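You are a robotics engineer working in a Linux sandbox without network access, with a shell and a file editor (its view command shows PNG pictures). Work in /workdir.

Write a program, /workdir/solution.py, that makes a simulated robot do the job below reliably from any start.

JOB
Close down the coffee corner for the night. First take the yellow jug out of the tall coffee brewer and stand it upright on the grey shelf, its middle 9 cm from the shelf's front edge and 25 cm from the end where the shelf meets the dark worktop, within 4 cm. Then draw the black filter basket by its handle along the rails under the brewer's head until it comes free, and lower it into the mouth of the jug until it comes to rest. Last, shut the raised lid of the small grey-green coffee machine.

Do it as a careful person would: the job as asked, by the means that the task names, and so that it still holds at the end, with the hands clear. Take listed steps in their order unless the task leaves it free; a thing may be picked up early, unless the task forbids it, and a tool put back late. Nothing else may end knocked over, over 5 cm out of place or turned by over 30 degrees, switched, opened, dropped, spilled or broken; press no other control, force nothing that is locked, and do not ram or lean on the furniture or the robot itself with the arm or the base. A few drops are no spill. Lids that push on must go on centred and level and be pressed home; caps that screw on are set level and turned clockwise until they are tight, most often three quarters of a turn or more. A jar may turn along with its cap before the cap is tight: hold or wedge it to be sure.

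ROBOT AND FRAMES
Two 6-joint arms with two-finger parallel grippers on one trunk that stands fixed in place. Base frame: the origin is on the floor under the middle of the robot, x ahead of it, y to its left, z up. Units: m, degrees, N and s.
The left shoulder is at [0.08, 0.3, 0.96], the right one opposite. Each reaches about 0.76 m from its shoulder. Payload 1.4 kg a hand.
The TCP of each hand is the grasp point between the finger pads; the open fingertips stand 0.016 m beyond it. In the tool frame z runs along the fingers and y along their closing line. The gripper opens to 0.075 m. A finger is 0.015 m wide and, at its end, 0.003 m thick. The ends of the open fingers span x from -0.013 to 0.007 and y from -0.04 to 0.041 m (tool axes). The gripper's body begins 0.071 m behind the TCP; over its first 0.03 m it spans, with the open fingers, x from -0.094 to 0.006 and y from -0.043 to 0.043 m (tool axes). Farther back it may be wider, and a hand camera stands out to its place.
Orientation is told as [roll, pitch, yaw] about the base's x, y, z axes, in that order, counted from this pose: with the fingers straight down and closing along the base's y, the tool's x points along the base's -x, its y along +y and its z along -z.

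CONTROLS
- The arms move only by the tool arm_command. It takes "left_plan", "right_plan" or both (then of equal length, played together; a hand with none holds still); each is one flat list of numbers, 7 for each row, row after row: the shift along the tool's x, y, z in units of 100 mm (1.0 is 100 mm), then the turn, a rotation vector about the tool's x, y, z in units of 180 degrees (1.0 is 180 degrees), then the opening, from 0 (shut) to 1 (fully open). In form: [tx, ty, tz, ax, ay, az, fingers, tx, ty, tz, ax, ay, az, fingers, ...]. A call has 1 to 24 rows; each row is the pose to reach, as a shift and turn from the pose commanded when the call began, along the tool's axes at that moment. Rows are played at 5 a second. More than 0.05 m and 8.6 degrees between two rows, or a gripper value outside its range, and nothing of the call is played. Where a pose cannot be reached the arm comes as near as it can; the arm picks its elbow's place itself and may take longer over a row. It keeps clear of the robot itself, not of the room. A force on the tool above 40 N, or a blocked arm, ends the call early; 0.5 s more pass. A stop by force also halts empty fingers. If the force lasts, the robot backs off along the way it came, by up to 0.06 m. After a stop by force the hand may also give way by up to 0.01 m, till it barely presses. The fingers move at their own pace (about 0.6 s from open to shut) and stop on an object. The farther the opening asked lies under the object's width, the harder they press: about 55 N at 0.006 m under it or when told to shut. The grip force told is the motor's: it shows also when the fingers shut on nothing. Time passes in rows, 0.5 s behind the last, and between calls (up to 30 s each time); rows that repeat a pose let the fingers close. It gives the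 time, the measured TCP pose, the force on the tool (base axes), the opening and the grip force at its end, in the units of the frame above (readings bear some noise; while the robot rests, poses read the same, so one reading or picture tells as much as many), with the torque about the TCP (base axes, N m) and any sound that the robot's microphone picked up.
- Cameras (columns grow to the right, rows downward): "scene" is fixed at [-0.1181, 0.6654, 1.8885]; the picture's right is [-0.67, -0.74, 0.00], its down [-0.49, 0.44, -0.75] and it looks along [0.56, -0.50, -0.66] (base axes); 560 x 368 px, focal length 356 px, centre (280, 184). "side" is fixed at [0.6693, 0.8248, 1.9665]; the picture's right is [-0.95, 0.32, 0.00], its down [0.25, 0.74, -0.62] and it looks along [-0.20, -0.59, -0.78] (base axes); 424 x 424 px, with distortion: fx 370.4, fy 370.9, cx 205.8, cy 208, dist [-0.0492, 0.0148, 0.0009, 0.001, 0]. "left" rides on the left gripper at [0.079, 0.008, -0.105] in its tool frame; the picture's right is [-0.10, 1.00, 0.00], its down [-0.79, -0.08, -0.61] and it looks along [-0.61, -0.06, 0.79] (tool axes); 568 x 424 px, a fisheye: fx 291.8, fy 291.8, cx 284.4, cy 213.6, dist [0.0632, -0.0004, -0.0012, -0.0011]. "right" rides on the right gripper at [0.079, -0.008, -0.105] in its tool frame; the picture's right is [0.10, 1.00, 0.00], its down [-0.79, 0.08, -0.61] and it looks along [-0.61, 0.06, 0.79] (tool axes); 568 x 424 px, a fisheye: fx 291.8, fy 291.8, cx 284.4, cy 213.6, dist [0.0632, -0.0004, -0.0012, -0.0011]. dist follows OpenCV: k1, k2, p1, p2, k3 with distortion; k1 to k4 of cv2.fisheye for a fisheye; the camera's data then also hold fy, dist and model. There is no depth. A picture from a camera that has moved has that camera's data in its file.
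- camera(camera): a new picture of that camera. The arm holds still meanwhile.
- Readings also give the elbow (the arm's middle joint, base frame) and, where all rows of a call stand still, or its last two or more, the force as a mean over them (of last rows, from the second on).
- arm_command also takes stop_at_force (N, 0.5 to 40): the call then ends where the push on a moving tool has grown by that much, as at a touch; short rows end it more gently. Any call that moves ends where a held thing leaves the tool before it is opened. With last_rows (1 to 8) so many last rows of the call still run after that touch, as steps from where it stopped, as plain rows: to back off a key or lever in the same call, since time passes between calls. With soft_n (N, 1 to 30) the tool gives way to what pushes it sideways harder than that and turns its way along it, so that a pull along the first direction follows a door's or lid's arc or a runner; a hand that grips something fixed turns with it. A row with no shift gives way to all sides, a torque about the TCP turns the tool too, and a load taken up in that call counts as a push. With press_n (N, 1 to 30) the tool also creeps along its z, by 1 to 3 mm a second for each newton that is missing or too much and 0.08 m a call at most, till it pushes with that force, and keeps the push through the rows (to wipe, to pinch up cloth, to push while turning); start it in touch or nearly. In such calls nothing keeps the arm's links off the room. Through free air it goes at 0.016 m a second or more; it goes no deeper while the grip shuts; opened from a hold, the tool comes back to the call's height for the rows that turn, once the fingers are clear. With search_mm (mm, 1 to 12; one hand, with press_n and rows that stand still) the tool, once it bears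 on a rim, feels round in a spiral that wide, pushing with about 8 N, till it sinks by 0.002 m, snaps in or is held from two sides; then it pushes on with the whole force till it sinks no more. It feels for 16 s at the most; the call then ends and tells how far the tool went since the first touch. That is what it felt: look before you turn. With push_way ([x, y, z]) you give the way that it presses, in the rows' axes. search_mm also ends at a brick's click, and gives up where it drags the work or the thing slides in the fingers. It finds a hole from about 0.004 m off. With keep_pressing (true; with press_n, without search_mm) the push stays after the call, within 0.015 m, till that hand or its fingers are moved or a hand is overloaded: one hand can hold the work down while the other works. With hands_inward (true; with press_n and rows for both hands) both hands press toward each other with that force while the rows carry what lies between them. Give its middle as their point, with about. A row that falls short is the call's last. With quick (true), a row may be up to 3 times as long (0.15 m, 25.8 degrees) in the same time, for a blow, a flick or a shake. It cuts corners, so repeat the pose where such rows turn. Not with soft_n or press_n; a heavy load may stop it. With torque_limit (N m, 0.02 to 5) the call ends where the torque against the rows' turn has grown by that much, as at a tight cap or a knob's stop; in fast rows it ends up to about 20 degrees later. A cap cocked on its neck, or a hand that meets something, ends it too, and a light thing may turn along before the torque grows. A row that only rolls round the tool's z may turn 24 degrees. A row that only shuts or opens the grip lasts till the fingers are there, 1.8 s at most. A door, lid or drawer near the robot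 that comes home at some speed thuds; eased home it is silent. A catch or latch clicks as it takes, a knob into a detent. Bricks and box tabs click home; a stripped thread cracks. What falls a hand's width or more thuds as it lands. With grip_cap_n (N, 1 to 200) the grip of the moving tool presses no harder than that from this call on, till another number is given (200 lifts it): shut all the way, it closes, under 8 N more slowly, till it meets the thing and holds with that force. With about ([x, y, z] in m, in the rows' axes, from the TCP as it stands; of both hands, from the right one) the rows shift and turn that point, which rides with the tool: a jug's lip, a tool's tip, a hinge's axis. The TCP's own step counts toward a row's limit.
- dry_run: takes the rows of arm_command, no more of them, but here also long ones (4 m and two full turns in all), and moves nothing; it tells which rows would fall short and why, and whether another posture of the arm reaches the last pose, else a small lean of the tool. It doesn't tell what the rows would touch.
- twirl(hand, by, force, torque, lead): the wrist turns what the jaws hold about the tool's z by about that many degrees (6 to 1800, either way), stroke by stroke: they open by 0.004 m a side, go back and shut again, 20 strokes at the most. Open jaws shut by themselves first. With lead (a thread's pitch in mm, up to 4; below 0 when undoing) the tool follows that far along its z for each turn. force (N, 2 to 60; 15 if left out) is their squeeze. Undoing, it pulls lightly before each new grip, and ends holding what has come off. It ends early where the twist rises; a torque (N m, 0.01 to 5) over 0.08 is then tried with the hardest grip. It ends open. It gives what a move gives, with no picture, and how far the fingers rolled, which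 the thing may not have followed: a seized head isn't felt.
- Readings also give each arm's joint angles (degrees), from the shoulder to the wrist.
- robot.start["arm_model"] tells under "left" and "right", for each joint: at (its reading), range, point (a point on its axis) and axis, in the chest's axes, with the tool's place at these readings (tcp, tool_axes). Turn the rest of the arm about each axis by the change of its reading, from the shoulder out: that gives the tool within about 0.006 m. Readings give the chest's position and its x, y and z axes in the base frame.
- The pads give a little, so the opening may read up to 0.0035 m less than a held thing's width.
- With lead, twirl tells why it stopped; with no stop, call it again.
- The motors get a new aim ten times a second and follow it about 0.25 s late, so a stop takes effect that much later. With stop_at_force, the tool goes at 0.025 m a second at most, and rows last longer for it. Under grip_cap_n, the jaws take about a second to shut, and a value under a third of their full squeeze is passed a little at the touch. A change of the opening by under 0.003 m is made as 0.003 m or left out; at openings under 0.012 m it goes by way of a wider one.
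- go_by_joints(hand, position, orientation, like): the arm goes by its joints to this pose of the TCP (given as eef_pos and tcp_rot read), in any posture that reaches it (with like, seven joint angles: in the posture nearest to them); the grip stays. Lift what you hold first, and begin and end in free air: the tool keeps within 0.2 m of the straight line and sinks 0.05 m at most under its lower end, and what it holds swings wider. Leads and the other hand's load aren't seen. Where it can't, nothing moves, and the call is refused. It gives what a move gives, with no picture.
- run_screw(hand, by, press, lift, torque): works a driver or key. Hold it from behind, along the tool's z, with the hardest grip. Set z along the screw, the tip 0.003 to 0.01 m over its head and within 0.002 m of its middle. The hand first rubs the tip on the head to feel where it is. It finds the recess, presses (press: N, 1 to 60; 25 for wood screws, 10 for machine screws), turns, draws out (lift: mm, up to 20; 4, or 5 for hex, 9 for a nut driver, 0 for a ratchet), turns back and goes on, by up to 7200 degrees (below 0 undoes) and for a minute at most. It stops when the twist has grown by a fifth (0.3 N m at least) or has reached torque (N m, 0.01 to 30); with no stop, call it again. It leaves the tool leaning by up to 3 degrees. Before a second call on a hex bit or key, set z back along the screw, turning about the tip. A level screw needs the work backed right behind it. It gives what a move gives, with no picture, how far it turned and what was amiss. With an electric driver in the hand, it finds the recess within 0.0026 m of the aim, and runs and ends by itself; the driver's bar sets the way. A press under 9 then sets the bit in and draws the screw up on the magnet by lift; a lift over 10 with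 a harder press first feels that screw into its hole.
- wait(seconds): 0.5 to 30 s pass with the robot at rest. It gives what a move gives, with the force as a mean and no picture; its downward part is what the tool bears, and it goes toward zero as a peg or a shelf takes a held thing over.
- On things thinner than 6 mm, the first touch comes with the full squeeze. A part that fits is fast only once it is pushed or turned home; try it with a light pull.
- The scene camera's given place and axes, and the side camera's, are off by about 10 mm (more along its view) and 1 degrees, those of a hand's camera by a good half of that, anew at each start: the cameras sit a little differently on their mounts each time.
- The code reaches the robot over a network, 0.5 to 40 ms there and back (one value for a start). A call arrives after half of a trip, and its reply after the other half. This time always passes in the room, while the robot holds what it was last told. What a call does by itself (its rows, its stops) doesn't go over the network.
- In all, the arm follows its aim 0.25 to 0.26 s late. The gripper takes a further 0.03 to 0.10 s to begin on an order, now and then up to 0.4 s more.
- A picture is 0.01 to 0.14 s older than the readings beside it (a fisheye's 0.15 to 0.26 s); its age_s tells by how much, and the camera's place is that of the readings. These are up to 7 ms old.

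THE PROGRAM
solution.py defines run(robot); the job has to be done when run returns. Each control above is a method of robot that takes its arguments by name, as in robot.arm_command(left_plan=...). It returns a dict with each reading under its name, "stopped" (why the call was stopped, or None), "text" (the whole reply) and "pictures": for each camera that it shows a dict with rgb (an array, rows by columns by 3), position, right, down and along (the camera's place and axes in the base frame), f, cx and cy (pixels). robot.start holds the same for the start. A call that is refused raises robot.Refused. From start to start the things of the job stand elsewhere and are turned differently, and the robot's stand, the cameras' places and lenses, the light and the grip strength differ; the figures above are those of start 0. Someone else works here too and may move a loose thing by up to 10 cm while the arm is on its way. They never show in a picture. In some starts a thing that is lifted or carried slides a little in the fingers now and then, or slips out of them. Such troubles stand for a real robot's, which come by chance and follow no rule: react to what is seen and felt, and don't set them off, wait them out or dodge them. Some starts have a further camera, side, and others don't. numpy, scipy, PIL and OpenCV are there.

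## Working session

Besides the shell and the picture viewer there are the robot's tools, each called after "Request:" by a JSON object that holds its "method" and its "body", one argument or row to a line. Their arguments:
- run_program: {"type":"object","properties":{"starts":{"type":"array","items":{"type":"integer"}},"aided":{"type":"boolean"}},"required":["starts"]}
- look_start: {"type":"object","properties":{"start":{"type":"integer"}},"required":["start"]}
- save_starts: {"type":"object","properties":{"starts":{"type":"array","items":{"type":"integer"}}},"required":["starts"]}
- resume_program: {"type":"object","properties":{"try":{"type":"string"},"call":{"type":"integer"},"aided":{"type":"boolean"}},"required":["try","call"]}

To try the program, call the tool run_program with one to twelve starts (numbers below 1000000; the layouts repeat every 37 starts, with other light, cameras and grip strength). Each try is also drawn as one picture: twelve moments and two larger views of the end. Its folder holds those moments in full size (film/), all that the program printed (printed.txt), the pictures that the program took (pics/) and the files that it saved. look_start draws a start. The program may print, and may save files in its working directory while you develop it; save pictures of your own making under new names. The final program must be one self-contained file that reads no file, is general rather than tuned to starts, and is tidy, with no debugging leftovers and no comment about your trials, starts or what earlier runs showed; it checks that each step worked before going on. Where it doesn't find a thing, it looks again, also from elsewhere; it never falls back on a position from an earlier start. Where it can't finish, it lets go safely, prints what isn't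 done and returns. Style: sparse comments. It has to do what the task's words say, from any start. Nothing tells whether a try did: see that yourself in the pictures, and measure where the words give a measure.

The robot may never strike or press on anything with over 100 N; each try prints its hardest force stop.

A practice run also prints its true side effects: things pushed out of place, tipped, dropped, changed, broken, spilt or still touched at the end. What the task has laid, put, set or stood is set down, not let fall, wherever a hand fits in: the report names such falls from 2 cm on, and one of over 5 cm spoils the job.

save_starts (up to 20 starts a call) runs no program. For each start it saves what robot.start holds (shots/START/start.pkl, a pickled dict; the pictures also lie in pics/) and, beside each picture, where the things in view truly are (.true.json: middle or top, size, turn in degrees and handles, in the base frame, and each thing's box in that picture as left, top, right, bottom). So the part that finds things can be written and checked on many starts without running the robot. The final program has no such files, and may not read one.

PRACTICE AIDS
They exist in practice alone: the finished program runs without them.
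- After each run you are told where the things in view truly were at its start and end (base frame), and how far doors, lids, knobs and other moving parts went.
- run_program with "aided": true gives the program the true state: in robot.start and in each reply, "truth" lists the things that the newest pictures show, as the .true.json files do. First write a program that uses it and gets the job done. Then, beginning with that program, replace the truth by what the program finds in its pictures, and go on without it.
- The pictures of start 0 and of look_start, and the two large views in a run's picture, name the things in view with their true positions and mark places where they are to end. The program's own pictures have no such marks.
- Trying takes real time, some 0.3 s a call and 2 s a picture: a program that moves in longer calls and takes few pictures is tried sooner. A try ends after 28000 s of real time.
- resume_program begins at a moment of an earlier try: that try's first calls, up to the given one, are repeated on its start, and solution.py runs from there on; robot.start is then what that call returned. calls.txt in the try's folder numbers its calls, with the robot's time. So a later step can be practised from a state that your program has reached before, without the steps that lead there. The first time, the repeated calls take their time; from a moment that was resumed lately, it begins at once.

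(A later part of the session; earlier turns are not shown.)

```bash
cd /workdir; cat src/a_geo.py src/c_hand.py
```

```text
"""Closes down the coffee corner: jug onto the shelf, filter basket into the jug, pad machine's lid shut.

Room coordinates have the base's axes and start at the shelf's top front corner next to the dark worktop.
"""
import copy
import itertools
from collections import namedtuple

import cv2
import numpy as np
from scipy.sparse.csgraph import dijkstra
from scipy.spatial import KDTree
from scipy.spatial.transform import Rotation

X, Y, Z = np.eye(3)
DOWN = np.diag([-1.0, 1, -1])

SHELF_HEIGHT = 0.9
WALL_Y, BREWER_Y, MACHINE_Y = -0.961, -0.805, -0.588
PLATE_Z = 0.028
JUG_R, JUG_WALL, JUG_H = 0.0665, 0.004, 0.19
LOOP_R, LOOP_LOW, LOOP_HIGH, BAR_R = 0.109, 0.045, 0.165, 0.0075
JUG_GOAL = np.array([0.09, -0.25, 0])
BASKET_HOME = np.array([0.126, BREWER_Y, 0.401])
HANDLE_BOX = (-0.148, -0.0105, -0.008), (-0.062, 0.0105, 0.008)
EARS_BOX = (-0.058, -0.0865, 0.007), (0.058, 0.0865, 0.013)
HINGE, TAB_EDGE = np.array([0.225, MACHINE_Y, 0.285]), np.array([-0.162, 0, 0.017])
LID_BOX = (-0.1417, -0.0671, 0), (0.0163, 0.0671, 0.0181)
UPPER_ARM, FOREARM, WRIST_LINK, HAND_LENGTH, HAND_OFFSET = 0.264, 0.2523, 0.0739, 0.1665, 0.0438
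FULL_OPENING = 0.075

Load = namedtuple('Load', 'names frame balls middle weight')
Grip = namedtuple('Grip', 'part way opening width merit')


class Setback(Exception):
    """A step has not worked; it may be tried again."""


def norm(v):
    return np.linalg.norm(v, axis=-1)


def unit(v):
    return v / (norm(v)[..., None] + 1e-12)


def dot(a, b):
    return np.sum(a * b, -1)


def wrap(degrees):
    return (degrees + 180) % 360 - 180


def rot(axis, degrees):
    return Rotation.from_rotvec(np.radians(degrees) * axis).as_matrix()


def heading(degrees):
    return rot(Z, degrees)[:, 0]


def bearing(v):
    return np.degrees(np.arctan2(v[..., 1], v[..., 0]))


def pose(p=(0, 0, 0), R=np.eye(3)):
    T = np.eye(4)
    T[:3, :3], T[:3, 3] = R, p
    return T


def tool(p, azimuth, dip, roll=0):
    return pose(p, rot(Z, azimuth) @ rot(Y, dip - 90) @ DOWN @ rot(Z, roll))


def shifted(T, v):
    return pose(v) @ T


def backed(T, distance):
    return T @ pose(-distance * Z)


def carry(T, points):
    return points @ T[:3, :3].T + T[:3, 3]


def inverse(T):
    return np.linalg.inv(T)


def gap(A, B):
    turn = Rotation.from_matrix(A[:3, :3].T @ B[:3, :3]).magnitude()
    return norm(A[:3, 3] - B[:3, 3]), np.degrees(turn)


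def nearest(poses, T):
    return np.argmin([np.dot(gap(T, other), (1, 0.002)) for other in poses])


def tilt(T):
    return np.degrees(np.arccos(np.clip(T[2, 2], -1, 1)))


def between(way, step=0.02, turn=5):
    """The poses along straight lines through the given ones, the first left out."""
    poses = []
    for A, B in zip(way, way[1:]):
        distance, angle = gap(A, B)
        count = max(1, int(np.ceil(max(distance / step, angle / turn))))
        share = np.arange(1, count + 1)[:, None] / count
        spin = Rotation.from_matrix(A[:3, :3].T @ B[:3, :3]).as_rotvec()
        T = np.tile(np.eye(4), (count, 1, 1))
        T[:, :3, :3] = A[:3, :3] @ Rotation.from_rotvec(share * spin).as_matrix()
        T[:, :3, 3] = A[:3, 3] + share * (B[:3, 3] - A[:3, 3])
        poses.append(T)
    return np.concatenate(poses)


def posture(base, T):
    """For many tool poses: the room left to the arm's limits (mm or degrees) and where its joints lie."""
    p, x, z = T[:, :3, 3], T[:, :3, 0], T[:, :3, 2]
    wrist = p - HAND_OFFSET * x - HAND_LENGTH * z
    out = unit((wrist - base) * [1, 1, 0])
    across = np.cross(Z, out)
    link = unit(z - dot(z, across)[:, None] * across)
    knuckle = wrist - WRIST_LINK * link
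    shoulder = base + 0.02 * out
    far, high = dot(knuckle - shoulder, out), knuckle[:, 2] - base[2]
    stretch = np.hypot(far, high)
    bend = np.arccos(np.clip((stretch ** 2 - UPPER_ARM ** 2 - FOREARM ** 2) / (2 * UPPER_ARM * FOREARM), -1, 1))
    rise = np.arctan2(high, far) + np.arctan2(FOREARM * np.sin(bend), UPPER_ARM + FOREARM * np.cos(bend))
    under = np.cross(across, link)
    pitch = wrap(np.degrees(rise - bend - np.arctan2(link[:, 2], dot(link, out))) - 13.8)
    yaw = np.degrees(np.arcsin(np.clip(dot(z, across), -1, 1)))
    roll = np.degrees(np.arctan2(dot(x, np.cross(z, under)), dot(x, under)))
    room = np.min([(UPPER_ARM + FOREARM - stretch) * 1000, 178 - np.degrees(rise), 161 - np.degrees(bend),
                   88 - abs(pitch), 88 - abs(yaw), 118 - abs(roll), (dot(wrist - base, out) - 0.035) * 500], 0)
    elbow = shoulder + UPPER_ARM * (np.cos(rise)[:, None] * out + np.sin(rise)[:, None] * Z)
    return room, dict(shoulder=shoulder, elbow=elbow, knuckle=knuckle, wrist=wrist, link=link, across=across, up=-under)


def braced(base, T, load):
    """The poses to command so that the arm sags to the given ones under a load."""
    j, raised = posture(base, T)[1], T.copy()
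    weight_at = (T @ load.frame @ [*load.middle, 1])[:, :3]
    joints = [(T[:, :3, 2], 'wrist', 10), (j['up'], 'wrist', 10), (j['across'], 'knuckle', 40), (j['across'], 'elbow', 80), (j['across'], 'shoulder', 80)]
    for axis, name, stiffness in joints:
        torque = dot(axis, np.cross(weight_at - j[name], load.weight * Z))
        spin = Rotation.from_rotvec(axis * torque[:, None] / stiffness)
        raised[:, :3, :3], raised[:, :3, 3] = spin.as_matrix() @ raised[:, :3, :3], j[name] + spin.apply(raised[:, :3, 3] - j[name])
    return raised


def beads(a, b, count, radius):
    return np.c_[np.linspace(a, b, count), np.full(count, radius)]


def finger_balls(opening):
    parts = []
    for sign in (1, -1):
        def at(x, y, z):
            return x, sign * (opening / 2 + y), z
        parts += [beads(at(0.005, 0.001, 0.015), at(0.005, 0.001, -0.05), 9, 0.0015),
                  beads(at(-0.008, 0.001, 0.015), at(-0.046, 0.001, -0.042), 7, 0.0015),
                  beads(at(0.005, 0.005, -0.015), at(0.005, 0.02, -0.052), 5, 0.002)]
    return np.concatenate(parts)


def palm_balls(opening):
    parts = [beads((-0.044, 0, -0.095), (-0.044, 0, -0.17), 4, 0.031), beads((-0.082, 0, -0.08), (-0.082, 0, -0.088), 2, 0.014),
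             beads((0.02, 0, -0.11), (0.06, 0, -0.11), 3, 0.008), beads((0.088, -0.006, -0.11), (0.088, 0.006, -0.11), 2, 0.02)]
    for y, z in [(0, -0.067), (0.02, -0.067), (0.037, -0.067), (opening / 2 + 0.016, -0.058)]:
        parts += [beads((0, sign * y, z), (-0.088, sign * y, z), 6, 0.007) for sign in {1, -1 if y else 1}]
    return np.concatenate(parts)


def placed(T, balls):
    centres = np.einsum('nij,mj->nmi', T[:, :3, :3], balls[:, :3]) + T[:, None, :3, 3]
    return np.concatenate([centres, np.broadcast_to(balls[:, 3:], centres.shape[:2] + (1,))], -1)


def arm_balls(joints):
    j, balls = joints, []
    for a, b, count, radius in (('shoulder', 'elbow', 5, 0.045), ('elbow', 'knuckle', 8, 0.04), ('knuckle', 'wrist', 3, 0.034)):
        balls += [(j[a] + share * (j[b] - j[a]), radius) for share in np.linspace(0, 1, count, endpoint=False)]
    balls.append((j['wrist'] + 0.062 * j['up'], 0.036))
    for angle in np.arange(10) * np.pi / 5:
        balls.append((j['wrist'] + 0.089 * j['up'] + 0.028 * (np.cos(angle) * j['link'] + np.sin(angle) * j['across']), 0.008))
    return np.stack([np.c_[centre, np.full(len(centre), radius)] for centre, radius in balls], 1)


def basket_load(grip):
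    parts = [beads((-0.053, y, 0.008), (0.053, y, 0.008), 4, 0.007) for y in (-0.082, 0.082)]
    for angle in range(0, 360, 30):
        parts.append(beads(0.022 * heading(angle) - 0.063 * Z, 0.057 * heading(angle) + 0.007 * Z, 3, 0.008))
    return Load(('basket',), inverse(grip), np.concatenate(parts), (-0.02, 0, -0.02), 2.2)


def jug_load(grip, basket=None):
    parts = [beads((LOOP_R, 0, LOOP_LOW), (LOOP_R, 0, LOOP_HIGH), 5, BAR_R)]
    for angle in range(0, 360, 20):
        side = (JUG_R - 0.008) * heading(angle)
        parts.append(beads(side + 0.008 * Z, side + (JUG_H - 0.008) * Z, 4, 0.008))
    if basket is None:
        return Load(('jug',), inverse(grip), np.concatenate(parts), (0.005, 0, 0.08), 3.1)
    parts.append(placed(basket[None], np.r_[basket_load(grip).balls, beads(-0.14 * X, -0.07 * X, 4, 0.012)])[0])
    return Load(('jug', 'basket'), inverse(grip), np.concatenate(parts), (0, 0, 0.12), 5.3)


def to_box(P, lo, hi):
    return np.sqrt(sum((P[..., k] - np.clip(P[..., k], lo[k], hi[k])) ** 2 for k in range(3)))


def to_drum(P, x, y, z0, z1, r0, r1):
    height = np.clip(P[..., 2], z0, z1)
    side = np.hypot(P[..., 0] - x, P[..., 1] - y) - r0 - (r1 - r0) * (height - z0) / (z1 - z0)
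    return np.hypot(np.maximum(side, 0), P[..., 2] - height)


def to_jug_wall(P):
    return np.hypot(np.hypot(P[..., 0], P[..., 1]) - JUG_R + JUG_WALL / 2, P[..., 2] - np.clip(P[..., 2], 0, JUG_H)) - JUG_WALL / 2


def to_jug_loop(P):
    bars = [to_box(P, (JUG_R, 0, z), (LOOP_R, 0, z)) for z in (LOOP_LOW, LOOP_HIGH)]
    return np.min(bars + [to_box(P, (LOOP_R, 0, LOOP_LOW), (LOOP_R, 0, LOOP_HIGH))], 0) - BAR_R


def to_jug(P):
    return np.minimum(to_jug_wall(P), to_jug_loop(P))


def to_basket(P):
    return np.min([to_drum(P, 0, 0, -0.071, 0.015, 0.03, 0.065), to_box(P, *HANDLE_BOX),
                   to_box(P, *EARS_BOX)], 0)


def to_lid(P):
    return np.minimum(to_box(P, *LID_BOX), to_box(P, (-0.16, -0.02, -0.015), (-0.14, 0.02, 0.012)))


def centred(y, x0, x1, half, z0, z1):
    return (x0, y - half, z0), (x1, y + half, z1)


FLOORS = [((0, WALL_Y, -0.9), (0.41, 0, 0)), ((-0.21, 0, -0.9), (0.41, 1, 0)), centred(BREWER_Y, 0.027, 0.38, 0.098, 0, PLATE_Z)]
BLOCKS = [((0.008, -1.5, -0.9), (1, WALL_Y, 1.5)),
          ((0.012, WALL_Y, 0.05), (0.12, -0.95, 0.14)), ((0.048, WALL_Y, 0.01), (0.092, -0.925, 0.125)),
          centred(BREWER_Y, 0.22, 0.38, 0.099, 0, 0.45), centred(BREWER_Y, 0.027, 0.38, 0.101, 0.43, 0.56),
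          centred(BREWER_Y + 0.085, 0.049, 0.22, 0.015, 0.4, 0.43), centred(BREWER_Y - 0.085, 0.049, 0.22, 0.015, 0.4, 0.43),
          centred(BREWER_Y - 0.062, 0.018, 0.03, 0.012, 0.48, 0.504),
          centred(MACHINE_Y, 0.08, 0.35, 0.069, 0.165, 0.268), centred(MACHINE_Y, 0.071, 0.08, 0.012, 0.188, 0.212),
          centred(MACHINE_Y, 0.19, 0.35, 0.069, 0, 0.27), centred(MACHINE_Y, 0.067, 0.35, 0.075, 0, 0.022),
          centred(MACHINE_Y, 0.1, 0.17, 0.025, 0.14, 0.17)]
DRUMS = [(0.275, -0.407, 0, 0.41, 0.076, 0.076), (0.173, -0.461, 0.08, 0.27, 0.015, 0.015), (0.325, -0.27, 0, 0.255, 0.053, 0.053)]


def to_floors(P):
    return np.min([to_box(P, *box) for box in FLOORS], 0)


def to_furniture(P):
    distance, near = np.full(P.shape[:-1], 0.1), P[..., 0] > -0.09
    Q = np.asfortranarray(P[near])
    distance[near] = np.min([to_box(Q, *box) for box in BLOCKS] + [to_drum(Q, *drum) for drum in DRUMS], 0)
    return distance


def lid_pose(angle):
    return pose(HINGE, rot(Y, angle))


def in_rails(basket):
    return pose((min(basket[0, 3], BASKET_HOME[0]), *BASKET_HOME[1:]))


def clearance(balls, distance, frame=np.eye(4)):
    return (distance(carry(inverse(frame), balls[..., :3])) - balls[..., 3]).min(-1)


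from b_see import *


class Hand:
    """One arm. Its readings are off a little; the offset is learnt anew from each look at the corner."""

    def __init__(self, robot, name, origin):
        self.robot, self.name, self.origin = robot, name, origin
        self.side = 1 if name == 'left' else -1
        self.base = np.array([0.06, 0.3 * self.side, 0.96]) - origin
        self.shift, self.turn = np.zeros(3), np.eye(3)
        self.read(robot.start)
        self.aim, self.grip, self.load, self.clicked = self.reading, self.opening, None, False
        self.mount = camera_mount(robot.start['pictures'][name], self.side, self.opening)

    def read(self, reply):
        turn = Rotation.from_euler('xyz', reply[self.name + '_tcp_rot'], degrees=True).as_matrix()
        self.reading = pose(reply[self.name + '_eef_pos'] - self.origin, turn @ DOWN)
        self.opening = reply[self.name + '_opening']

    @property
    def T(self):
        return self.true(self.reading)

    @property
    def held(self):
        return self.T @ self.load.frame

    def near_base(self, azimuth):
        return tool(self.base + 0.26 * heading(azimuth) + 0.19 * Z, azimuth, 50)

    def true(self, reading):
        return pose(reading[:3, 3] + self.shift, self.turn @ reading[:3, :3])

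    def as_read(self, T):
        reading = np.array(T)
        reading[..., :3, :3], reading[..., :3, 3] = self.turn.T @ T[..., :3, :3], T[..., :3, 3] - self.shift
        return reading

    def commands(self, poses, load):
        return self.as_read(poses) if load is None else braced(self.base, self.as_read(poses), load)

    def room_left(self, poses, load=None):
        return posture(self.base, self.commands(poses, load))[0]

    def balls(self, poses, opening):
        """The fingers, and the rest of the arm, as balls."""
        joints = posture(self.base + self.shift, poses)[1]
        return placed(poses, finger_balls(opening)), np.concatenate([placed(poses, palm_balls(opening)), arm_balls(joints)], 1)

    def play(self, aims):
        for first in range(0, len(aims), 24):
            rows = inverse(self.aim) @ aims[first:first + 24]
            plan = np.c_[10 * rows[:, :3, 3], Rotation.from_matrix(rows[:, :3, :3]).as_rotvec() / np.pi,
                         np.full(len(rows), min(self.grip / FULL_OPENING, 1))]
            try:
                reply = self.robot.arm_command(**{self.name + '_plan': plan.ravel().tolist()})
            except self.robot.Refused as refusal:
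                raise Setback(f'the {self.name} arm would not move ({refusal})')
            self.read(reply)
            self.clicked |= 'click' in reply['text']
            stopped = reply['stopped'] or ('out of reach' in reply['text'] and 'out of reach')
            self.aim = self.reading if stopped else aims[first:first + 24][-1]
            if stopped:
                raise Setback(f'the {self.name} arm was stopped ({stopped})')

    def command(self, way, step=0.02, turn=5, rest=2):
        aims = between([self.aim, *way], step, turn)
        self.play(np.concatenate([aims] + [aims[-1:]] * rest))

    def move(self, *way, **pace):
        self.command(self.commands(np.array(way), self.load), **pace)

    def settle(self, target, within=0.002):
        """Works off the friction and sag that keep the tool from its target."""
        wanted = self.as_read(target)
        for _ in range(2):
            distance, angle = gap(self.reading, wanted)
            if distance > 0.04 or angle > 9:
                raise Setback(f'the {self.name} hand is held up')
            shift, turn = (wanted - self.reading)[:3, 3], wanted[:3, :3] @ self.reading[:3, :3].T
            aim = pose(self.aim[:3, 3] + shift, turn @ self.aim[:3, :3])
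            if (distance < within and angle < 500 * within) or gap(aim, self.reading)[0] > 0.056:
                return
            self.command([aim])

        self.grip = opening
        self.play(np.array([self.aim] * 4))

    def holds(self, grip):
        return self.grip == 0 and grip.width[0] < self.opening < grip.width[1]

    def look(self):
        view = Camera(self.robot.camera(camera=self.name)['pictures'][self.name], self.mount)
        for part in hand_parts(self.side, self.opening):
            view.blot(part)
        return view.at(self.T @ self.mount)

    def align(self, view, shape, spread=(0.007, 0.03)):
        """Learns the readings' offset from where the corner shows in a picture; gives the match and the corrected view."""
        match, fitted = locate(shape, view, view.grey, np.repeat(spread, 3), self.T[:3, 3])
        if match < 0.4:
            return match, view
        T = fitted.T @ inverse(self.mount)
        self.shift, self.turn = T[:3, 3] - self.reading[:3, 3], T[:3, :3] @ self.reading[:3, :3].T
        return match, fitted
```

```bash
cd /workdir; cat src/d_plan.py
```

```text
from c_hand import *

TURNS = np.arange(-150, 151, 10)


def loop_grips(deep):
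    """Grips on the upright bar of the jug's handle, in the jug's frame: deep ones, or with the fingertips only."""
    asides = range(-110, 111, 10) if deep else [sign * aside for aside in range(90, 121, 4) for sign in (1, -1)]
    for aside, dip, height in itertools.product(asides, (0, 10, 20), (0.125, 0.09)):
        T = tool((LOOP_R, 0, height), 180 + aside, dip) @ pose((0.006 if deep else -0.006) * Z)
        way, opening = [backed(T, 0.08), T], 0.05 if abs(aside) < 50 else 0.038 if deep else 0.03
        poses = between(way, 0.01)
        room = clearance(placed(poses, np.r_[palm_balls(opening), finger_balls(opening)]), to_jug).min()
        if room > (0.002 if deep else -0.002):
            yield Grip('loop', way, opening, (0.011, 0.019), min(room, 0.008) + 0.1 * height - 0.0001 * dip - 0.005 * (not deep))


def rim_grips():
    """Slanting pinches on the jug's wall, good enough to turn it where it stands. The steeper, the firmer."""
    for angle, side, (dip, merit) in itertools.product(range(0, 360, 10), (1, -1), ((15, -0.02), (20, 0), (25, 0.005), (35, 0.01))):
        s, c = np.sin(np.radians(dip)), np.cos(np.radians(dip))
        depth, azimuth = 0.05 * s, angle - 90 * side
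        tip, rear = 0.016 * c + 0.008 * s, 0.016 * c - 0.006 * s - depth * c / s
        radius = (JUG_R + np.sqrt((JUG_R - JUG_WALL) ** 2 - (tip - rear) ** 2 / 4)) / 2
        T = tool(radius * heading(angle) - (tip + rear) / 2 * heading(azimuth) + (JUG_H - depth + 0.016 * s + 0.006 * c) * Z, azimuth, dip)
        if clearance(placed(T[None], finger_balls(0.036)), to_jug_loop)[0] > 0.015:
            yield Grip('rim', [shifted(backed(T, 0.09), 0.01 * Z), shifted(backed(T, 0.03), 0.007 * Z), T], 0.036, (0.003, 0.02), merit)


def basket_grips():
    """Grips on the basket's handle, in the basket's frame: from both sides, or from above and below."""
    poses = [(tool((-0.119, 0, -0.002), 0, dip), 0.002 - 0.0001 * abs(dip - 5)) for dip in range(-20, 21, 5)]
    poses += [(tool((-0.123, 0, 0), aside, 0, roll), -0.00002 * abs(aside)) for aside in range(-60, 61, 10) for roll in (90, -90)]
    return [Grip('handle', [backed(T, 0.055), T], 0.048, (0.01, 0.028), merit) for T, merit in poses]


def strung(*corners, step=0.03):
    return between([pose(p) for p in corners], step)[:, :3, 3]


class Planner:
    """What is known of the room, and ways for the hands through it."""

    def __init__(self, hands):
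        self.hands, self.lid, self.basket, self.jug = hands, 60, pose(BASKET_HOME), None

    def other(self, hand):
        return self.hands[self.hands[0] is hand]

    def home(self, hand):
        return hand.near_base(bearing(JUG_GOAL - hand.base) + 25 if hand.side > 0 else -35)

    def leeway(self, hand, poses, opening, load=None, touching=()):
        """For each tool pose, the room to the arm's limits and the gap to the nearest obstacle."""
        room = hand.room_left(poses, load)
        gaps, usable = np.full(len(poses), -1.0), room > 0
        if not usable.any():
            return room, gaps
        own = np.concatenate(hand.balls(poses[usable], opening), 1)
        held = own[:, :0] if load is None else placed(poses[usable] @ load.frame, load.balls)
        balls = np.concatenate([own, held], 1)
        found = [clearance(own, to_floors), clearance(balls, to_furniture)]
        for name, distance, frame in (('lid', to_lid, lid_pose(self.lid)), ('basket', to_basket, self.basket), ('jug', to_jug, self.jug)):
            if frame is not None and name not in (*touching, *(load.names if load else ())):
                found.append(clearance(balls, distance, frame))
        other = self.other(hand)
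        centres = other.balls(self.home(other)[None], 0.04)[1][0, :, :3]
        found.append(clearance(balls, lambda P: KDTree(centres).query(P, distance_upper_bound=0.15)[0] - 0.045))
        gaps[usable] = np.min(found, 0)
        return room, gaps

    def route(self, hand, goal):
        """A way for an empty hand: straight if that is free, else the shortest through a web of free poses."""
        start, opening = hand.T, max(hand.opening, hand.grip)
        room, gaps = self.leeway(hand, np.array([start, goal]), opening)
        ends = np.array([start[:3, 3], goal[:3, 3]])

        def free(A, B):
            poses = between([A, B], 0.015, 6)
            away = norm(poses[:, None, :3, 3] - ends)
            has_room, has_gap = self.leeway(hand, poses, opening)
            needed = np.minimum((gaps - 0.004 + 0.1 * away).min(1), 0.025)
            return has_room.min() > min(4, room.min() - 1) and np.all(has_gap > needed)

        if free(start, goal):
            return [goal]
        random = np.random.default_rng(0)
        line = np.concatenate([between([start, goal], 0.01)] + [[start, goal]] * 4)
        vias = [pose(T[:3, 3] + scale * random.normal(0, 0.08, 3), rot(unit(random.normal(size=3)), scale * 25) @ T[:3, :3])
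                for T, scale in zip(random.choice(line, 1500), random.uniform(0.15, 1.5, 1500))]
        vias = np.array([hand.near_base(azimuth) for azimuth in range(-80, 81, 10)] + vias)
        has_room, has_gap = self.leeway(hand, vias, opening)
        nodes = np.concatenate([[start, goal], vias[(has_room > 10) & (has_gap > 0.03)][:250]])
        features = np.c_[nodes[:, :3, 3], 0.12 * nodes[:, :3, :3].reshape(-1, 9)]
        lengths, checked = norm(features[:, None] - features) ** 2 + 0.015, set()
        for _ in range(300):
            came, path = dijkstra(lengths, indices=1, return_predecessors=True)[1], [0]
            while path[-1] > 1 or len(path) == 1:
                path.append(came[path[-1]])
            if path[-1] < 0:
                break
            for a, b in set(zip(path, path[1:])) - checked:
                if free(nodes[a], nodes[b]):
                    checked.add((a, b))
                else:
                    lengths[a, b] = lengths[b, a] = np.inf
            if checked.issuperset(zip(path, path[1:])):
                return list(nodes[path[1:]])
        raise Setback(f'the {hand.name} hand has no free way')

    def usable_grips(self, name, grips, least, count):
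        """For each hand, the best grips that it can take where the thing is now, as (score, hand, grip)."""
        choices = []
        for hand in self.hands:
            found = []
            for grip in grips:
                ends = getattr(self, name) @ np.array(grip.way)
                if hand.room_left(ends).min() > 8:
                    room, gaps = self.leeway(hand, between([ends[0], *ends], 0.02), grip.opening, touching=(name,))
                    if room.min() > 8 and gaps.min() > least:
                        found.append((min(gaps.min(), 0.02) + 0.0003 * min(room.min(), 25) + grip.merit, hand, grip))
            choices += sorted(found, key=lambda choice: -choice[0])[:count]
        return choices

    def strain(self, hand, poses, opening, load=None, touching=()):
        room, gaps = self.leeway(hand, poses, opening, load, touching)
        strain = np.maximum(1 - gaps / 0.025, 0) ** 2 + np.maximum(1 - room / 25, 0) ** 2
        return np.where((room > 5) & (gaps > 0.002), strain, np.inf)

    def steer(self, hand, grip, load, yaw, places, final_cost):
        """Takes a held thing upright through the places, turning it as the arm needs; gives the cost and its poses."""
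        def turned(spots):
            frames = np.tile(np.array([pose(R=rot(Z, yaw + turn)) for turn in TURNS]), (len(spots), 1, 1))
            frames[:, :3, 3] = np.repeat(spots, len(TURNS), 0)
            return frames

        ending = final_cost(yaw + TURNS) + self.strain(hand, turned(places[-1:]) @ grip.way[0], grip.opening, touching=load.names)
        if np.isinf(ending.min()):
            return np.inf, None
        spots, index = np.unique(places, axis=0, return_inverse=True)
        strains = self.strain(hand, turned(spots) @ inverse(load.frame), 0.02, load).reshape(len(spots), -1)
        total, came = np.where(TURNS == 0, 0, np.inf), []
        for costs in (strains / np.bincount(index.ravel())[:, None] ** 0.5)[index.ravel()]:
            options = np.array([np.r_[np.inf, total[:-1]] + 0.02, total, np.r_[total[1:], np.inf] + 0.02])
            total = options.min(0) + costs
            came.append(options.argmin(0) - 1)
        total = total + ending
        if np.isinf(total.min()):
            return np.inf, None
        ks = [total.argmin()]
        for steps in came[::-1]:
            ks.append(ks[-1] + steps[ks[-1]])
        turns = np.convolve(np.pad(TURNS[ks[::-1]], 1, 'edge'), np.ones(3) / 3, 'valid')[1:]
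        return total.min(), [pose(place, rot(Z, yaw + turn)) for place, turn in zip(places, turns)]

    def best_carry(self, name, choices, make_load, places, final_cost=np.zeros_like):
        """Of the (score, hand, grip) choices, the one with the cheapest carry: the cost, hand, grip and the thing's poses."""
        best, yaw = (np.inf, None, None, None), bearing(getattr(self, name)[:3, 0])
        for score, hand, grip in choices:
            cost, frames = self.steer(hand, grip, make_load(grip.way[-1]), yaw, places, final_cost)
            if cost - 200 * score < best[0]:
                best = cost - 200 * score, hand, grip, frames
        return best
```

```bash
cd /workdir; cat src/e_job.py
```

```text
from d_plan import *

STANDING = [0.007, 0.007, 0.001, 0.004, 0.004, 0.1]
HELD = [0.004, 0.004, 0.006, 0.05, 0.05, 0.05]
DRAWN = BASKET_HOME - 0.15 * X
HOVER = 0.115
FORCES = (12, 20, 28, 34, 40)


def persist(step, tries):
    for left in reversed(range(tries)):
        try:
            return step()
        except Setback as trouble:
            if not left:
                raise
            print(f'Trying again, as {trouble}.')


class Job(Planner):
    def __init__(self, robot):
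        cameras = [Camera(picture) for name, picture in robot.start['pictures'].items() if name in ('scene', 'side')]
        origin = max((find_corner(camera, np.array([0.43, 0.56, SHELF_HEIGHT]), 0.3) for camera in cameras), key=lambda fit: fit[0])[1]
        origin[2] = SHELF_HEIGHT
        super().__init__([Hand(robot, name, origin) for name in ('left', 'right')])
        self.busy, self.doubted, self.lodged, self.seated, self.latched = None, None, None, False, False

    def room(self):
        basket_in = self.basket is not None and norm(self.basket[:3, 3] - BASKET_HOME) < 0.006
        return corner_shape(self.lid, basket_in).behind(self.jug, None if basket_in else self.basket)

    def see(self, hand):
        return hand.align(hand.look(), self.room())[1]

    def get_bearings(self):
        for hand in self.hands:
            if hand.T[2, 3] < 0.1:
                back = shifted(hand.T, min(hand.base[0] + 0.22 - hand.T[0, 3], 0) * X)
                hand.move(back, shifted(back, (-0.015, 0, 0.07)), step=0.025, rest=0)
            for aside in (0, 15, -15):
                hand.move(hand.near_base(bearing((0.15, -0.62, 0) - hand.base) + aside), step=0.03, turn=7)
                match, view = hand.align(hand.look(), self.room(), (0.02, 0.03))
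                if match > 0.48:
                    break
            else:
                raise Setback('the coffee corner is not to be seen')
            self.lid = lid_angle(view, self.lid)
            hand.move(self.home(hand), step=0.035, turn=8, rest=0)

    def go(self, hand, goal):
        """Takes an empty hand to a pose in free air, once the other is out of the way."""
        if self.busy not in (None, hand):
            self.park()
        self.busy = hand
        hand.move(*self.route(hand, goal), step=0.03, turn=7)

    def park(self):
        if self.busy:
            self.go(self.busy, self.home(self.busy))
            self.busy = None

    def grasp(self, hand, frame, grip):
        for T in frame @ np.array(grip.way):
            hand.move(T, step=0.012)
            hand.settle(T)
        hand.set_grip(0)
        if not hand.holds(grip):
            raise Setback(f'the fingers missed the {grip.part}')

    def let_go(self, hand, grip):
        hand.load = None
        hand.set_grip(grip.opening)
        way = between(hand.T @ inverse(grip.way[-1]) @ np.array(grip.way[::-1]), 0.012)
        way = way[np.cumprod(hand.room_left(way) > 1) > 0]
        if len(way):
            hand.move(*way, step=0.016)

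    def bear(self, hand, frames, step=0.016, turn=4, within=None):
        """Takes what is held through these poses of its own."""
        way = np.array(frames) @ inverse(hand.load.frame)
        hand.move(*way, step=step, turn=turn)
        if within:
            hand.settle(way[-1], within)

    def set_down(self, hand, frame):
        """Lowers what is held till the hand no longer sags under it; gives its pose."""
        T, load = frame @ inverse(hand.load.frame), hand.load
        hand.move(T, step=0.005, rest=0)
        hand.load = None
        try:
            for _ in range(4):
                hand.move(T, step=0.004, turn=1)
                sag = T[2, 3] - hand.T[2, 3]
                if sag < 0.006:
                    return hand.T @ load.frame
                T = shifted(T, -sag * Z)
        finally:
            hand.load = load
        raise Setback(f'the {load.names[0]} finds no support')

    def note_jug(self, foot, yaw):
        self.jug = pose((*foot[:2], ground(foot)), rot(Z, yaw))
        if self.lodged is not None:
            self.basket = self.jug @ self.lodged

    def vantages(self, place):
        hands = sorted(self.hands, key=lambda hand: norm(hand.base - place))
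        for azimuth, distance in ((20, 0.2), (-20, 0.2), (None, None), (-40, 0.24), (40, 0.24)):
            if azimuth is None:
                choices = [(hands[1], hands[1].near_base(bearing(place - hands[1].base)))]
            else:
                spot = place * [1, 1, 0] - distance * heading(azimuth)
                choices = [(hand, tool(spot + (0.1 + 0.004 * dip) * Z, azimuth, dip)) for hand in hands for dip in (42, 35, 28)]
            yield from itertools.islice((choice for choice in choices if self.strain(choice[0], choice[1][None], FULL_OPENING)[0] < 0.4), 1)

    def match_jug(self, view, jug, loop=True):
        basket = None if self.lodged is None else shifted(self.basket, (jug - self.jug)[:3, 3])
        return fit_jug(view, jug, STANDING, loop, basket=basket)

    def sight_jug(self, view, around):
        """The match, and the place where a picture shows the foot of the standing jug."""
        fits = [self.match_jug(view, pose(spot_jug(view, around, 0.2)), loop=False)]
        if self.jug is not None:
            fits.append(self.match_jug(view, self.jug))
        match, jug = max(fits, key=lambda fit: fit[0])
        return match, jug[:3, 3]

    def weigh_sightings(self, sightings):
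        """Notes the jug's pose; gives the number of pictures that agree with it and whether they show its handle."""
        def votes(foot):
            return sum(loop_votes(view, foot, corner_shape(self.lid, False)) for view, _ in sightings)

        foot = cross_bearings(sightings[-2:])
        fits = [(view, *self.match_jug(view, pose(foot, rot(Z, loop_bearing(votes(foot)))))) for view, _ in sightings]
        sightings = [(view, jug[:3, 3]) for view, match, jug in fits if match > 0.48 and norm(jug[:3, 3] - foot) < 0.025]
        if not sightings:
            return 0, False
        foot = cross_bearings(sightings)
        self.note_jug(foot, loop_bearing(votes(foot)))
        return len(sightings), votes(foot).max() > 3

    def sight_basket(self, view):
        """Whether the picture shows the basket resting in the jug's mouth."""
        match, basket = fit_basket(view, self.basket, [0.004, 0.004, 0.004, 0.05, 0.05, 0.08], jug=self.jug)
        return match > 0.38 and gap(basket, self.basket)[0] < 0.018 and tilt(basket) < 15

    def survey(self):
        """Finds the standing jug from two sides, and from more while its handle or the basket in it stays out of sight."""
        places = [np.array([0.12, BREWER_Y, 0]), JUG_GOAL]
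        if self.jug is not None:
            places.sort(key=lambda place: norm(place - self.jug[:3, 3]))
        self.seated = False
        for place in places:
            sightings, agreeing = [], 0
            for hand, T in self.vantages(place):
                hand.grip = FULL_OPENING
                self.go(hand, T)
                view = self.see(hand)
                match, foot = self.sight_jug(view, place)
                if match < 0.3:
                    continue
                sightings.append((view, foot))
                agreeing, shows_handle = self.weigh_sightings(sightings)
                if agreeing and self.lodged is not None:
                    self.seated = self.seated or self.sight_basket(view)
                if agreeing > 1 and shows_handle and (self.seated or self.lodged is None):
                    break
            if agreeing:
                return
        raise Setback('the jug is not to be found standing')

    def refit_jug(self, view):
        """A last look before the grip. A poor view is passed over once a new survey has found the jug unmoved."""
        match, jug = self.match_jug(view, self.jug)
        distance, angle = gap(jug, self.jug)
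        if match > 0.42 and distance < 0.02 and angle < 20:
            self.note_jug(jug[:3, 3], bearing(jug[:3, 0]))
        elif self.doubted is None or gap(self.doubted, self.jug)[0] > 0.006:
            self.doubted = self.jug
            raise Setback('the jug does not seem to be where it was')

    def feel_jug(self, hand, grip):
        """Learns from a picture how the jug sits in the hand."""
        if not hand.holds(grip):
            raise Setback('the jug has slipped out')
        basket = None if self.lodged is None else hand.held @ self.lodged
        match, jug = fit_jug(hand.look(), hand.held, HELD, grip.part == 'loop', inverse(hand.load.frame)[:3, 3], basket)
        if match > 0.42:
            hand.load = hand.load._replace(frame=inverse(hand.T) @ jug)

    def jug_load(self, grip):
        return jug_load(grip, self.lodged)

    def plan_jug(self):
        """A carry to the goal if a hand can make it; else a turn of the jug that brings its handle to the front."""
        foot, deep = self.jug[:3, 3], list(loop_grips(True))
        corners = [foot + 0.015 * Z, JUG_GOAL + 0.03 * Z, JUG_GOAL + 0.015 * Z]
        if foot[1] < MACHINE_Y:
            corners[1:1] = (-0.04, 0.3 * foot[1] + 0.7 * (BREWER_Y + 0.03), 0.06), (-0.04, -0.5, 0.06)
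        _, hand, grip, frames = self.best_carry('jug', self.usable_grips('jug', deep, 0.012, 5), self.jug_load, strung(*corners))
        if hand:
            aim = JUG_GOAL - 0.013 * frames[-1][:3, 0] - frames[-1][:3, 3]
            return hand, grip, frames[:-1] + [shifted(frames[-1], aim * [1, 1, 0])]
        spots = [(0.045, BREWER_Y + 0.005, 0), (0.07, BREWER_Y + 0.005, 0)] if foot[1] < MACHINE_Y else [JUG_GOAL] * 2
        out, rest = np.array(spots) + (foot[2] + 0.007) * Z
        places = np.r_[strung(foot + 0.007 * Z, out, step=0.02), [out] * 9, [rest] * 2]
        choices = self.usable_grips('jug', [*deep, *loop_grips(False), *rim_grips()], 0.004, 20)
        _, hand, grip, frames = self.best_carry('jug', choices, self.jug_load, places, lambda yaw: 0.1 * np.maximum(abs(wrap(yaw - 150)) - 15, 0))
        if hand:
            return hand, grip, frames
        raise Setback('no hand can get at the jug')

    def stand_jug(self, hand, frame):
        self.note_jug(frame[:3, 3], bearing(frame[:3, 0]))
        self.set_down(hand, self.jug)

    def move_jug(self):
        hand, grip, frames = self.plan_jug()
        hand.grip = grip.opening
        self.go(hand, self.jug @ grip.way[0])
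        self.refit_jug(self.see(hand))
        frames.insert(0, shifted(self.jug, (frames[0][2, 3] - self.jug[2, 3]) * Z))
        try:
            self.grasp(hand, self.jug, grip)
            hand.load = self.jug_load(inverse(self.jug) @ hand.T)
            self.feel_jug(hand, grip)
            self.bear(hand, frames[:1], 0.005, 1, within=0.006)
            for leg in (frames[1:6], frames[6:-3], frames[-3:]):
                self.feel_jug(hand, grip)
                self.bear(hand, leg)
            self.feel_jug(hand, grip)
            self.stand_jug(hand, frames[-1])
        except Setback:
            if hand.load and hand.holds(grip):
                reached = nearest(frames, hand.held)
                way = frames[reached::-1] if reached < len(frames) - 6 else frames[reached:]
                self.bear(hand, way)
                self.stand_jug(hand, way[-1])
            elif hand.load:
                self.note_jug(hand.held[:3, 3], bearing(hand.held[:3, 0]))
            raise
        finally:
            self.let_go(hand, grip)

    def jug_error(self):
        """How far the jug's middle, taken between its axis and its handle, is from the goal."""
        return norm(carry(self.jug, 0.013 * X) - JUG_GOAL)

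    def shelve_jug(self, within=0.018):
        for _ in range(5):
            self.survey()
            if self.jug_error() < within:
                return
            self.move_jug()
        raise Setback('the jug does not get to its place')

    def plan_basket(self):
        low, mouth = DRAWN - 0.04 * Z, carry(self.jug, JUG_H * Z)

        def can_draw(hand, grip):
            poses = between([pose(p) @ grip.way[-1] for p in (self.basket[:3, 3], DRAWN, low)], 0.01)
            return np.isfinite(self.strain(hand, poses, 0.02, touching=('basket',))).all()

        choices = [choice for choice in self.usable_grips('basket', basket_grips(), 0.004, 40) if can_draw(*choice[1:])]
        places = strung(low, (-0.04, -0.65, 0.33), (-0.02, -0.45, 0.32), mouth + HOVER * Z)
        descent = strung(mouth + HOVER * Z, mouth + 0.012 * Z)
        _, hand, grip, frames = self.best_carry('basket', choices[:6] + choices[-3:], basket_load, np.r_[places, descent])
        if not hand:
            raise Setback('no hand can carry the basket')
        return hand, grip, [pose(low)] + frames[:len(places)], frames[-1][:3, :3]

    def find_basket(self, hand, grip):
        """Looks how far the basket sits in its rails, and brings the hand in front of its handle."""
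        start = self.basket @ grip.way[0]
        for T in (start, hand.near_base(bearing(BASKET_HOME - hand.base)) @ pose(R=rot(Y, -20)), shifted(start, -0.04 * Z)):
            self.go(hand, T)
            match, basket = fit_basket(self.see(hand), self.basket, [0.02, 0.002, 0.002, 0.01, 0.01, 0.01], free=False)
            if match > 0.4:
                break
        else:
            raise Setback('the basket is not to be seen in its rails')
        self.basket = in_rails(basket)
        if T is not start:
            self.go(hand, self.basket @ grip.way[0])
            self.see(hand)

    def feel_basket(self, hand, grip, view):
        """Learns from a picture how the basket sits in the hand."""
        if not hand.holds(grip):
            raise Setback('the basket has slipped out')
        match, basket = fit_basket(view, hand.held, [0.005, 0.002, 0.002, 0.03, 0.05, 0.03], about=inverse(hand.load.frame)[:3, 3], jug=self.jug)
        if match > 0.42:
            hand.load = hand.load._replace(frame=inverse(hand.T) @ basket)

    def draw_basket(self, hand, grip):
        self.grasp(hand, self.basket, grip)
        hand.load = basket_load(inverse(self.basket) @ hand.T)
        try:
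            self.bear(hand, [pose(DRAWN)], 0.008)
            self.feel_basket(hand, grip, hand.look())
        finally:
            self.basket = in_rails(hand.held)
        self.bear(hand, [pose(DRAWN)], 0.008, within=0.005)
        self.basket = None

    def watch_jug(self, hand):
        """The idle hand looks whether the jug still stands where it did."""
        sightings = []
        for aside in (25, 45):
            hand.move(hand.near_base(bearing(JUG_GOAL - hand.base) + aside * hand.side), step=0.03, turn=7)
            view = self.see(hand)
            match, foot = self.sight_jug(view, self.jug[:3, 3])
            if match > 0.45:
                sightings.append((view, foot))
                if norm(foot - self.jug[:3, 3]) < 0.015:
                    break
        else:
            if sightings:
                self.note_jug(cross_bearings(sightings), bearing(self.jug[:3, 0]))
        hand.move(self.home(hand), step=0.035, turn=8, rest=0)
        if not sightings:
            raise Setback('the jug is not to be seen on the shelf')

    def lower_basket(self, hand, grip, turn):
        def above(height):
            return pose(carry(self.jug, (JUG_H + height) * Z) - 0.004 * turn[:, 0], turn)

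        self.bear(hand, [above(HOVER)])
        self.watch_jug(self.other(hand))
        self.basket = hand.held
        self.feel_basket(hand, grip, self.see(hand))
        self.basket = None
        self.bear(hand, [above(HOVER - 0.02)], within=0.006)
        self.bear(hand, [above(0.055)], 0.008)
        view = hand.look()
        self.feel_basket(hand, grip, view)
        match, jug = fit_jug(view, self.jug, [0.008, 0.008, 0.004, 0.01, 0.01, 0.001], about=JUG_H * Z, basket=hand.held)
        if match > 0.45:
            self.note_jug(carry(jug, JUG_H * Z), bearing(self.jug[:3, 0]))
        self.bear(hand, [above(0.04)], 0.008, within=0.004)
        basket = self.set_down(hand, above(-0.006))
        if gap(basket, above(0.003))[0] > 0.022:
            raise Setback('the basket does not sink into the jug')
        self.lodged = inverse(self.jug) @ above(0)
        self.basket = above(0)

    def carry_basket(self, hand, grip, frames):
        if not hand.holds(grip):
            raise Setback('the basket has slipped out')
        self.bear(hand, frames[nearest(frames, hand.held):])

    def rest_basket(self, hand, frames):
        """Gets the basket out of the hand without harm: back along its rails, or onto a free spot of the shelf."""
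        if self.basket is not None:
            self.bear(hand, [pose(BASKET_HOME - 0.01 * X)], 0.006)
            self.basket = pose(BASKET_HOME - 0.01 * X)
            return
        spots = [(0.05, y, 0.08) for y in (-0.42, -0.09, -0.25)]
        for spot in sorted(spots, key=lambda spot: norm(spot - self.jug[:3, 3]) < 0.17):
            turn = frames[nearest(frames, pose(spot))][:3, :3]
            way = [hand.held, shifted(hand.held, (0.32 - hand.held[2, 3]) * Z), pose((-0.03, spot[1], 0.32), turn), pose(spot, turn)]
            if np.isfinite(self.strain(hand, between(way[1:]) @ inverse(hand.load.frame), 0.02, hand.load)).all():
                self.bear(hand, way)
                self.set_down(hand, shifted(way[-1], -0.01 * Z))
                return

    def move_basket(self):
        if self.basket is None:
            raise Setback('the basket is out of its rails and not in the jug')
        hand, grip, frames, turn = self.plan_basket()
        hand.grip = grip.opening
        self.find_basket(hand, grip)
        try:
            self.draw_basket(hand, grip)
            self.bear(hand, frames[:1], 0.008)
            persist(lambda: self.carry_basket(hand, grip, frames), 2)
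            persist(lambda: self.lower_basket(hand, grip, turn), 3)
        except Setback:
            if hand.load and hand.holds(grip):
                self.rest_basket(hand, frames)
            raise
        finally:
            self.let_go(hand, grip)

    def check_jug_and_basket(self):
        self.shelve_jug(0.024)
        if not self.seated:
            raise Setback('the basket is not to be seen in the jug')

    def lid_way(self, hand, azimuth):
        """Narrow fingers over the lid's tab and down along its arc. They point up a little, more where the reach is short."""
        way = []
        for angle, lift in [(self.lid, 0.014)] + [(angle, -0.003) for angle in np.linspace(self.lid, 0, 9)]:
            edge = carry(lid_pose(angle), TAB_EDGE) + lift * Z
            poses = np.array([tool(edge, azimuth, dip) @ pose((-0.007, 0, 0.02 - angle / 3000)) for dip in range(-6, -36, -1)])
            way.append(poses[np.argmax(hand.room_left(poses) > 7)])
        return np.array([shifted(way[0], -0.08 * heading(azimuth))] + way)

    def press(self, hand, T, force):
        """Winds the soft arm up against what lies under the fingers and eases off again, all in one call."""
        shares = np.r_[np.linspace(0.1, 1, 10), 1, 1, np.linspace(0.9, 0, 10), 0]
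        try:
            hand.play(np.concatenate([hand.commands(T[None], Load((), np.eye(4), None, (0, 0, -0.02), -force * share)) for share in shares]))
        except Setback:
            hand.move(T, step=0.01)

    def shut_lid(self):
        options = []
        for hand, azimuth in itertools.product(self.hands, range(-40, 41, 5)):
            way = self.lid_way(hand, azimuth)
            if self.leeway(hand, way, 0.014, touching=('lid',))[1].min() > 0.022:
                options.append((way[2, 2, 2] + 0.002 * abs(azimuth), hand, azimuth))
        if not options:
            raise Setback('no hand reaches the lid')
        _, hand, azimuth = min(options, key=lambda option: option[0])
        hand.grip = 0.014
        self.go(hand, self.lid_way(hand, azimuth)[0])
        self.lid = lid_angle(self.see(hand), self.lid)
        way, hand.clicked = self.lid_way(hand, azimuth), False
        try:
            hand.move(*way[:2], step=0.012)
            hand.move(*way[2:], step=0.007, turn=2)
            for force in FORCES:
                if not hand.clicked:
                    self.press(hand, way[-1], force)
        finally:
            hand.move(shifted(hand.T, 0.02 * Z), shifted(hand.T, 0.03 * Z - 0.11 * heading(azimuth)), step=0.015)
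        self.lid = 0
        self.lid = lid_angle(self.see(hand), 0)
        self.latched = self.lid <= 6 and hand.clicked
        if not self.latched:
            raise Setback('the lid has not latched')

    def undone(self):
        steps = {'standing the jug on its place': self.jug is not None and self.jug_error() < 0.027,
                 'lowering the basket into the jug': self.seated, 'shutting the lid': self.latched}
        return [step for step, done in steps.items() if not done]


def run(robot):
    job = Job(robot)
    try:
        persist(job.get_bearings, 2)
        persist(job.shelve_jug, 6)
        persist(job.move_basket, 4)
        persist(job.check_jug_and_basket, 3)
        persist(job.shut_lid, 3)
    except Setback as trouble:
        print(f'Giving up, as {trouble}. Not done: {"; ".join(job.undone())}.')
    try:
        persist(job.park, 2)
    except Setback as trouble:
        print(f'The hands are not drawn back, as {trouble}.')
```

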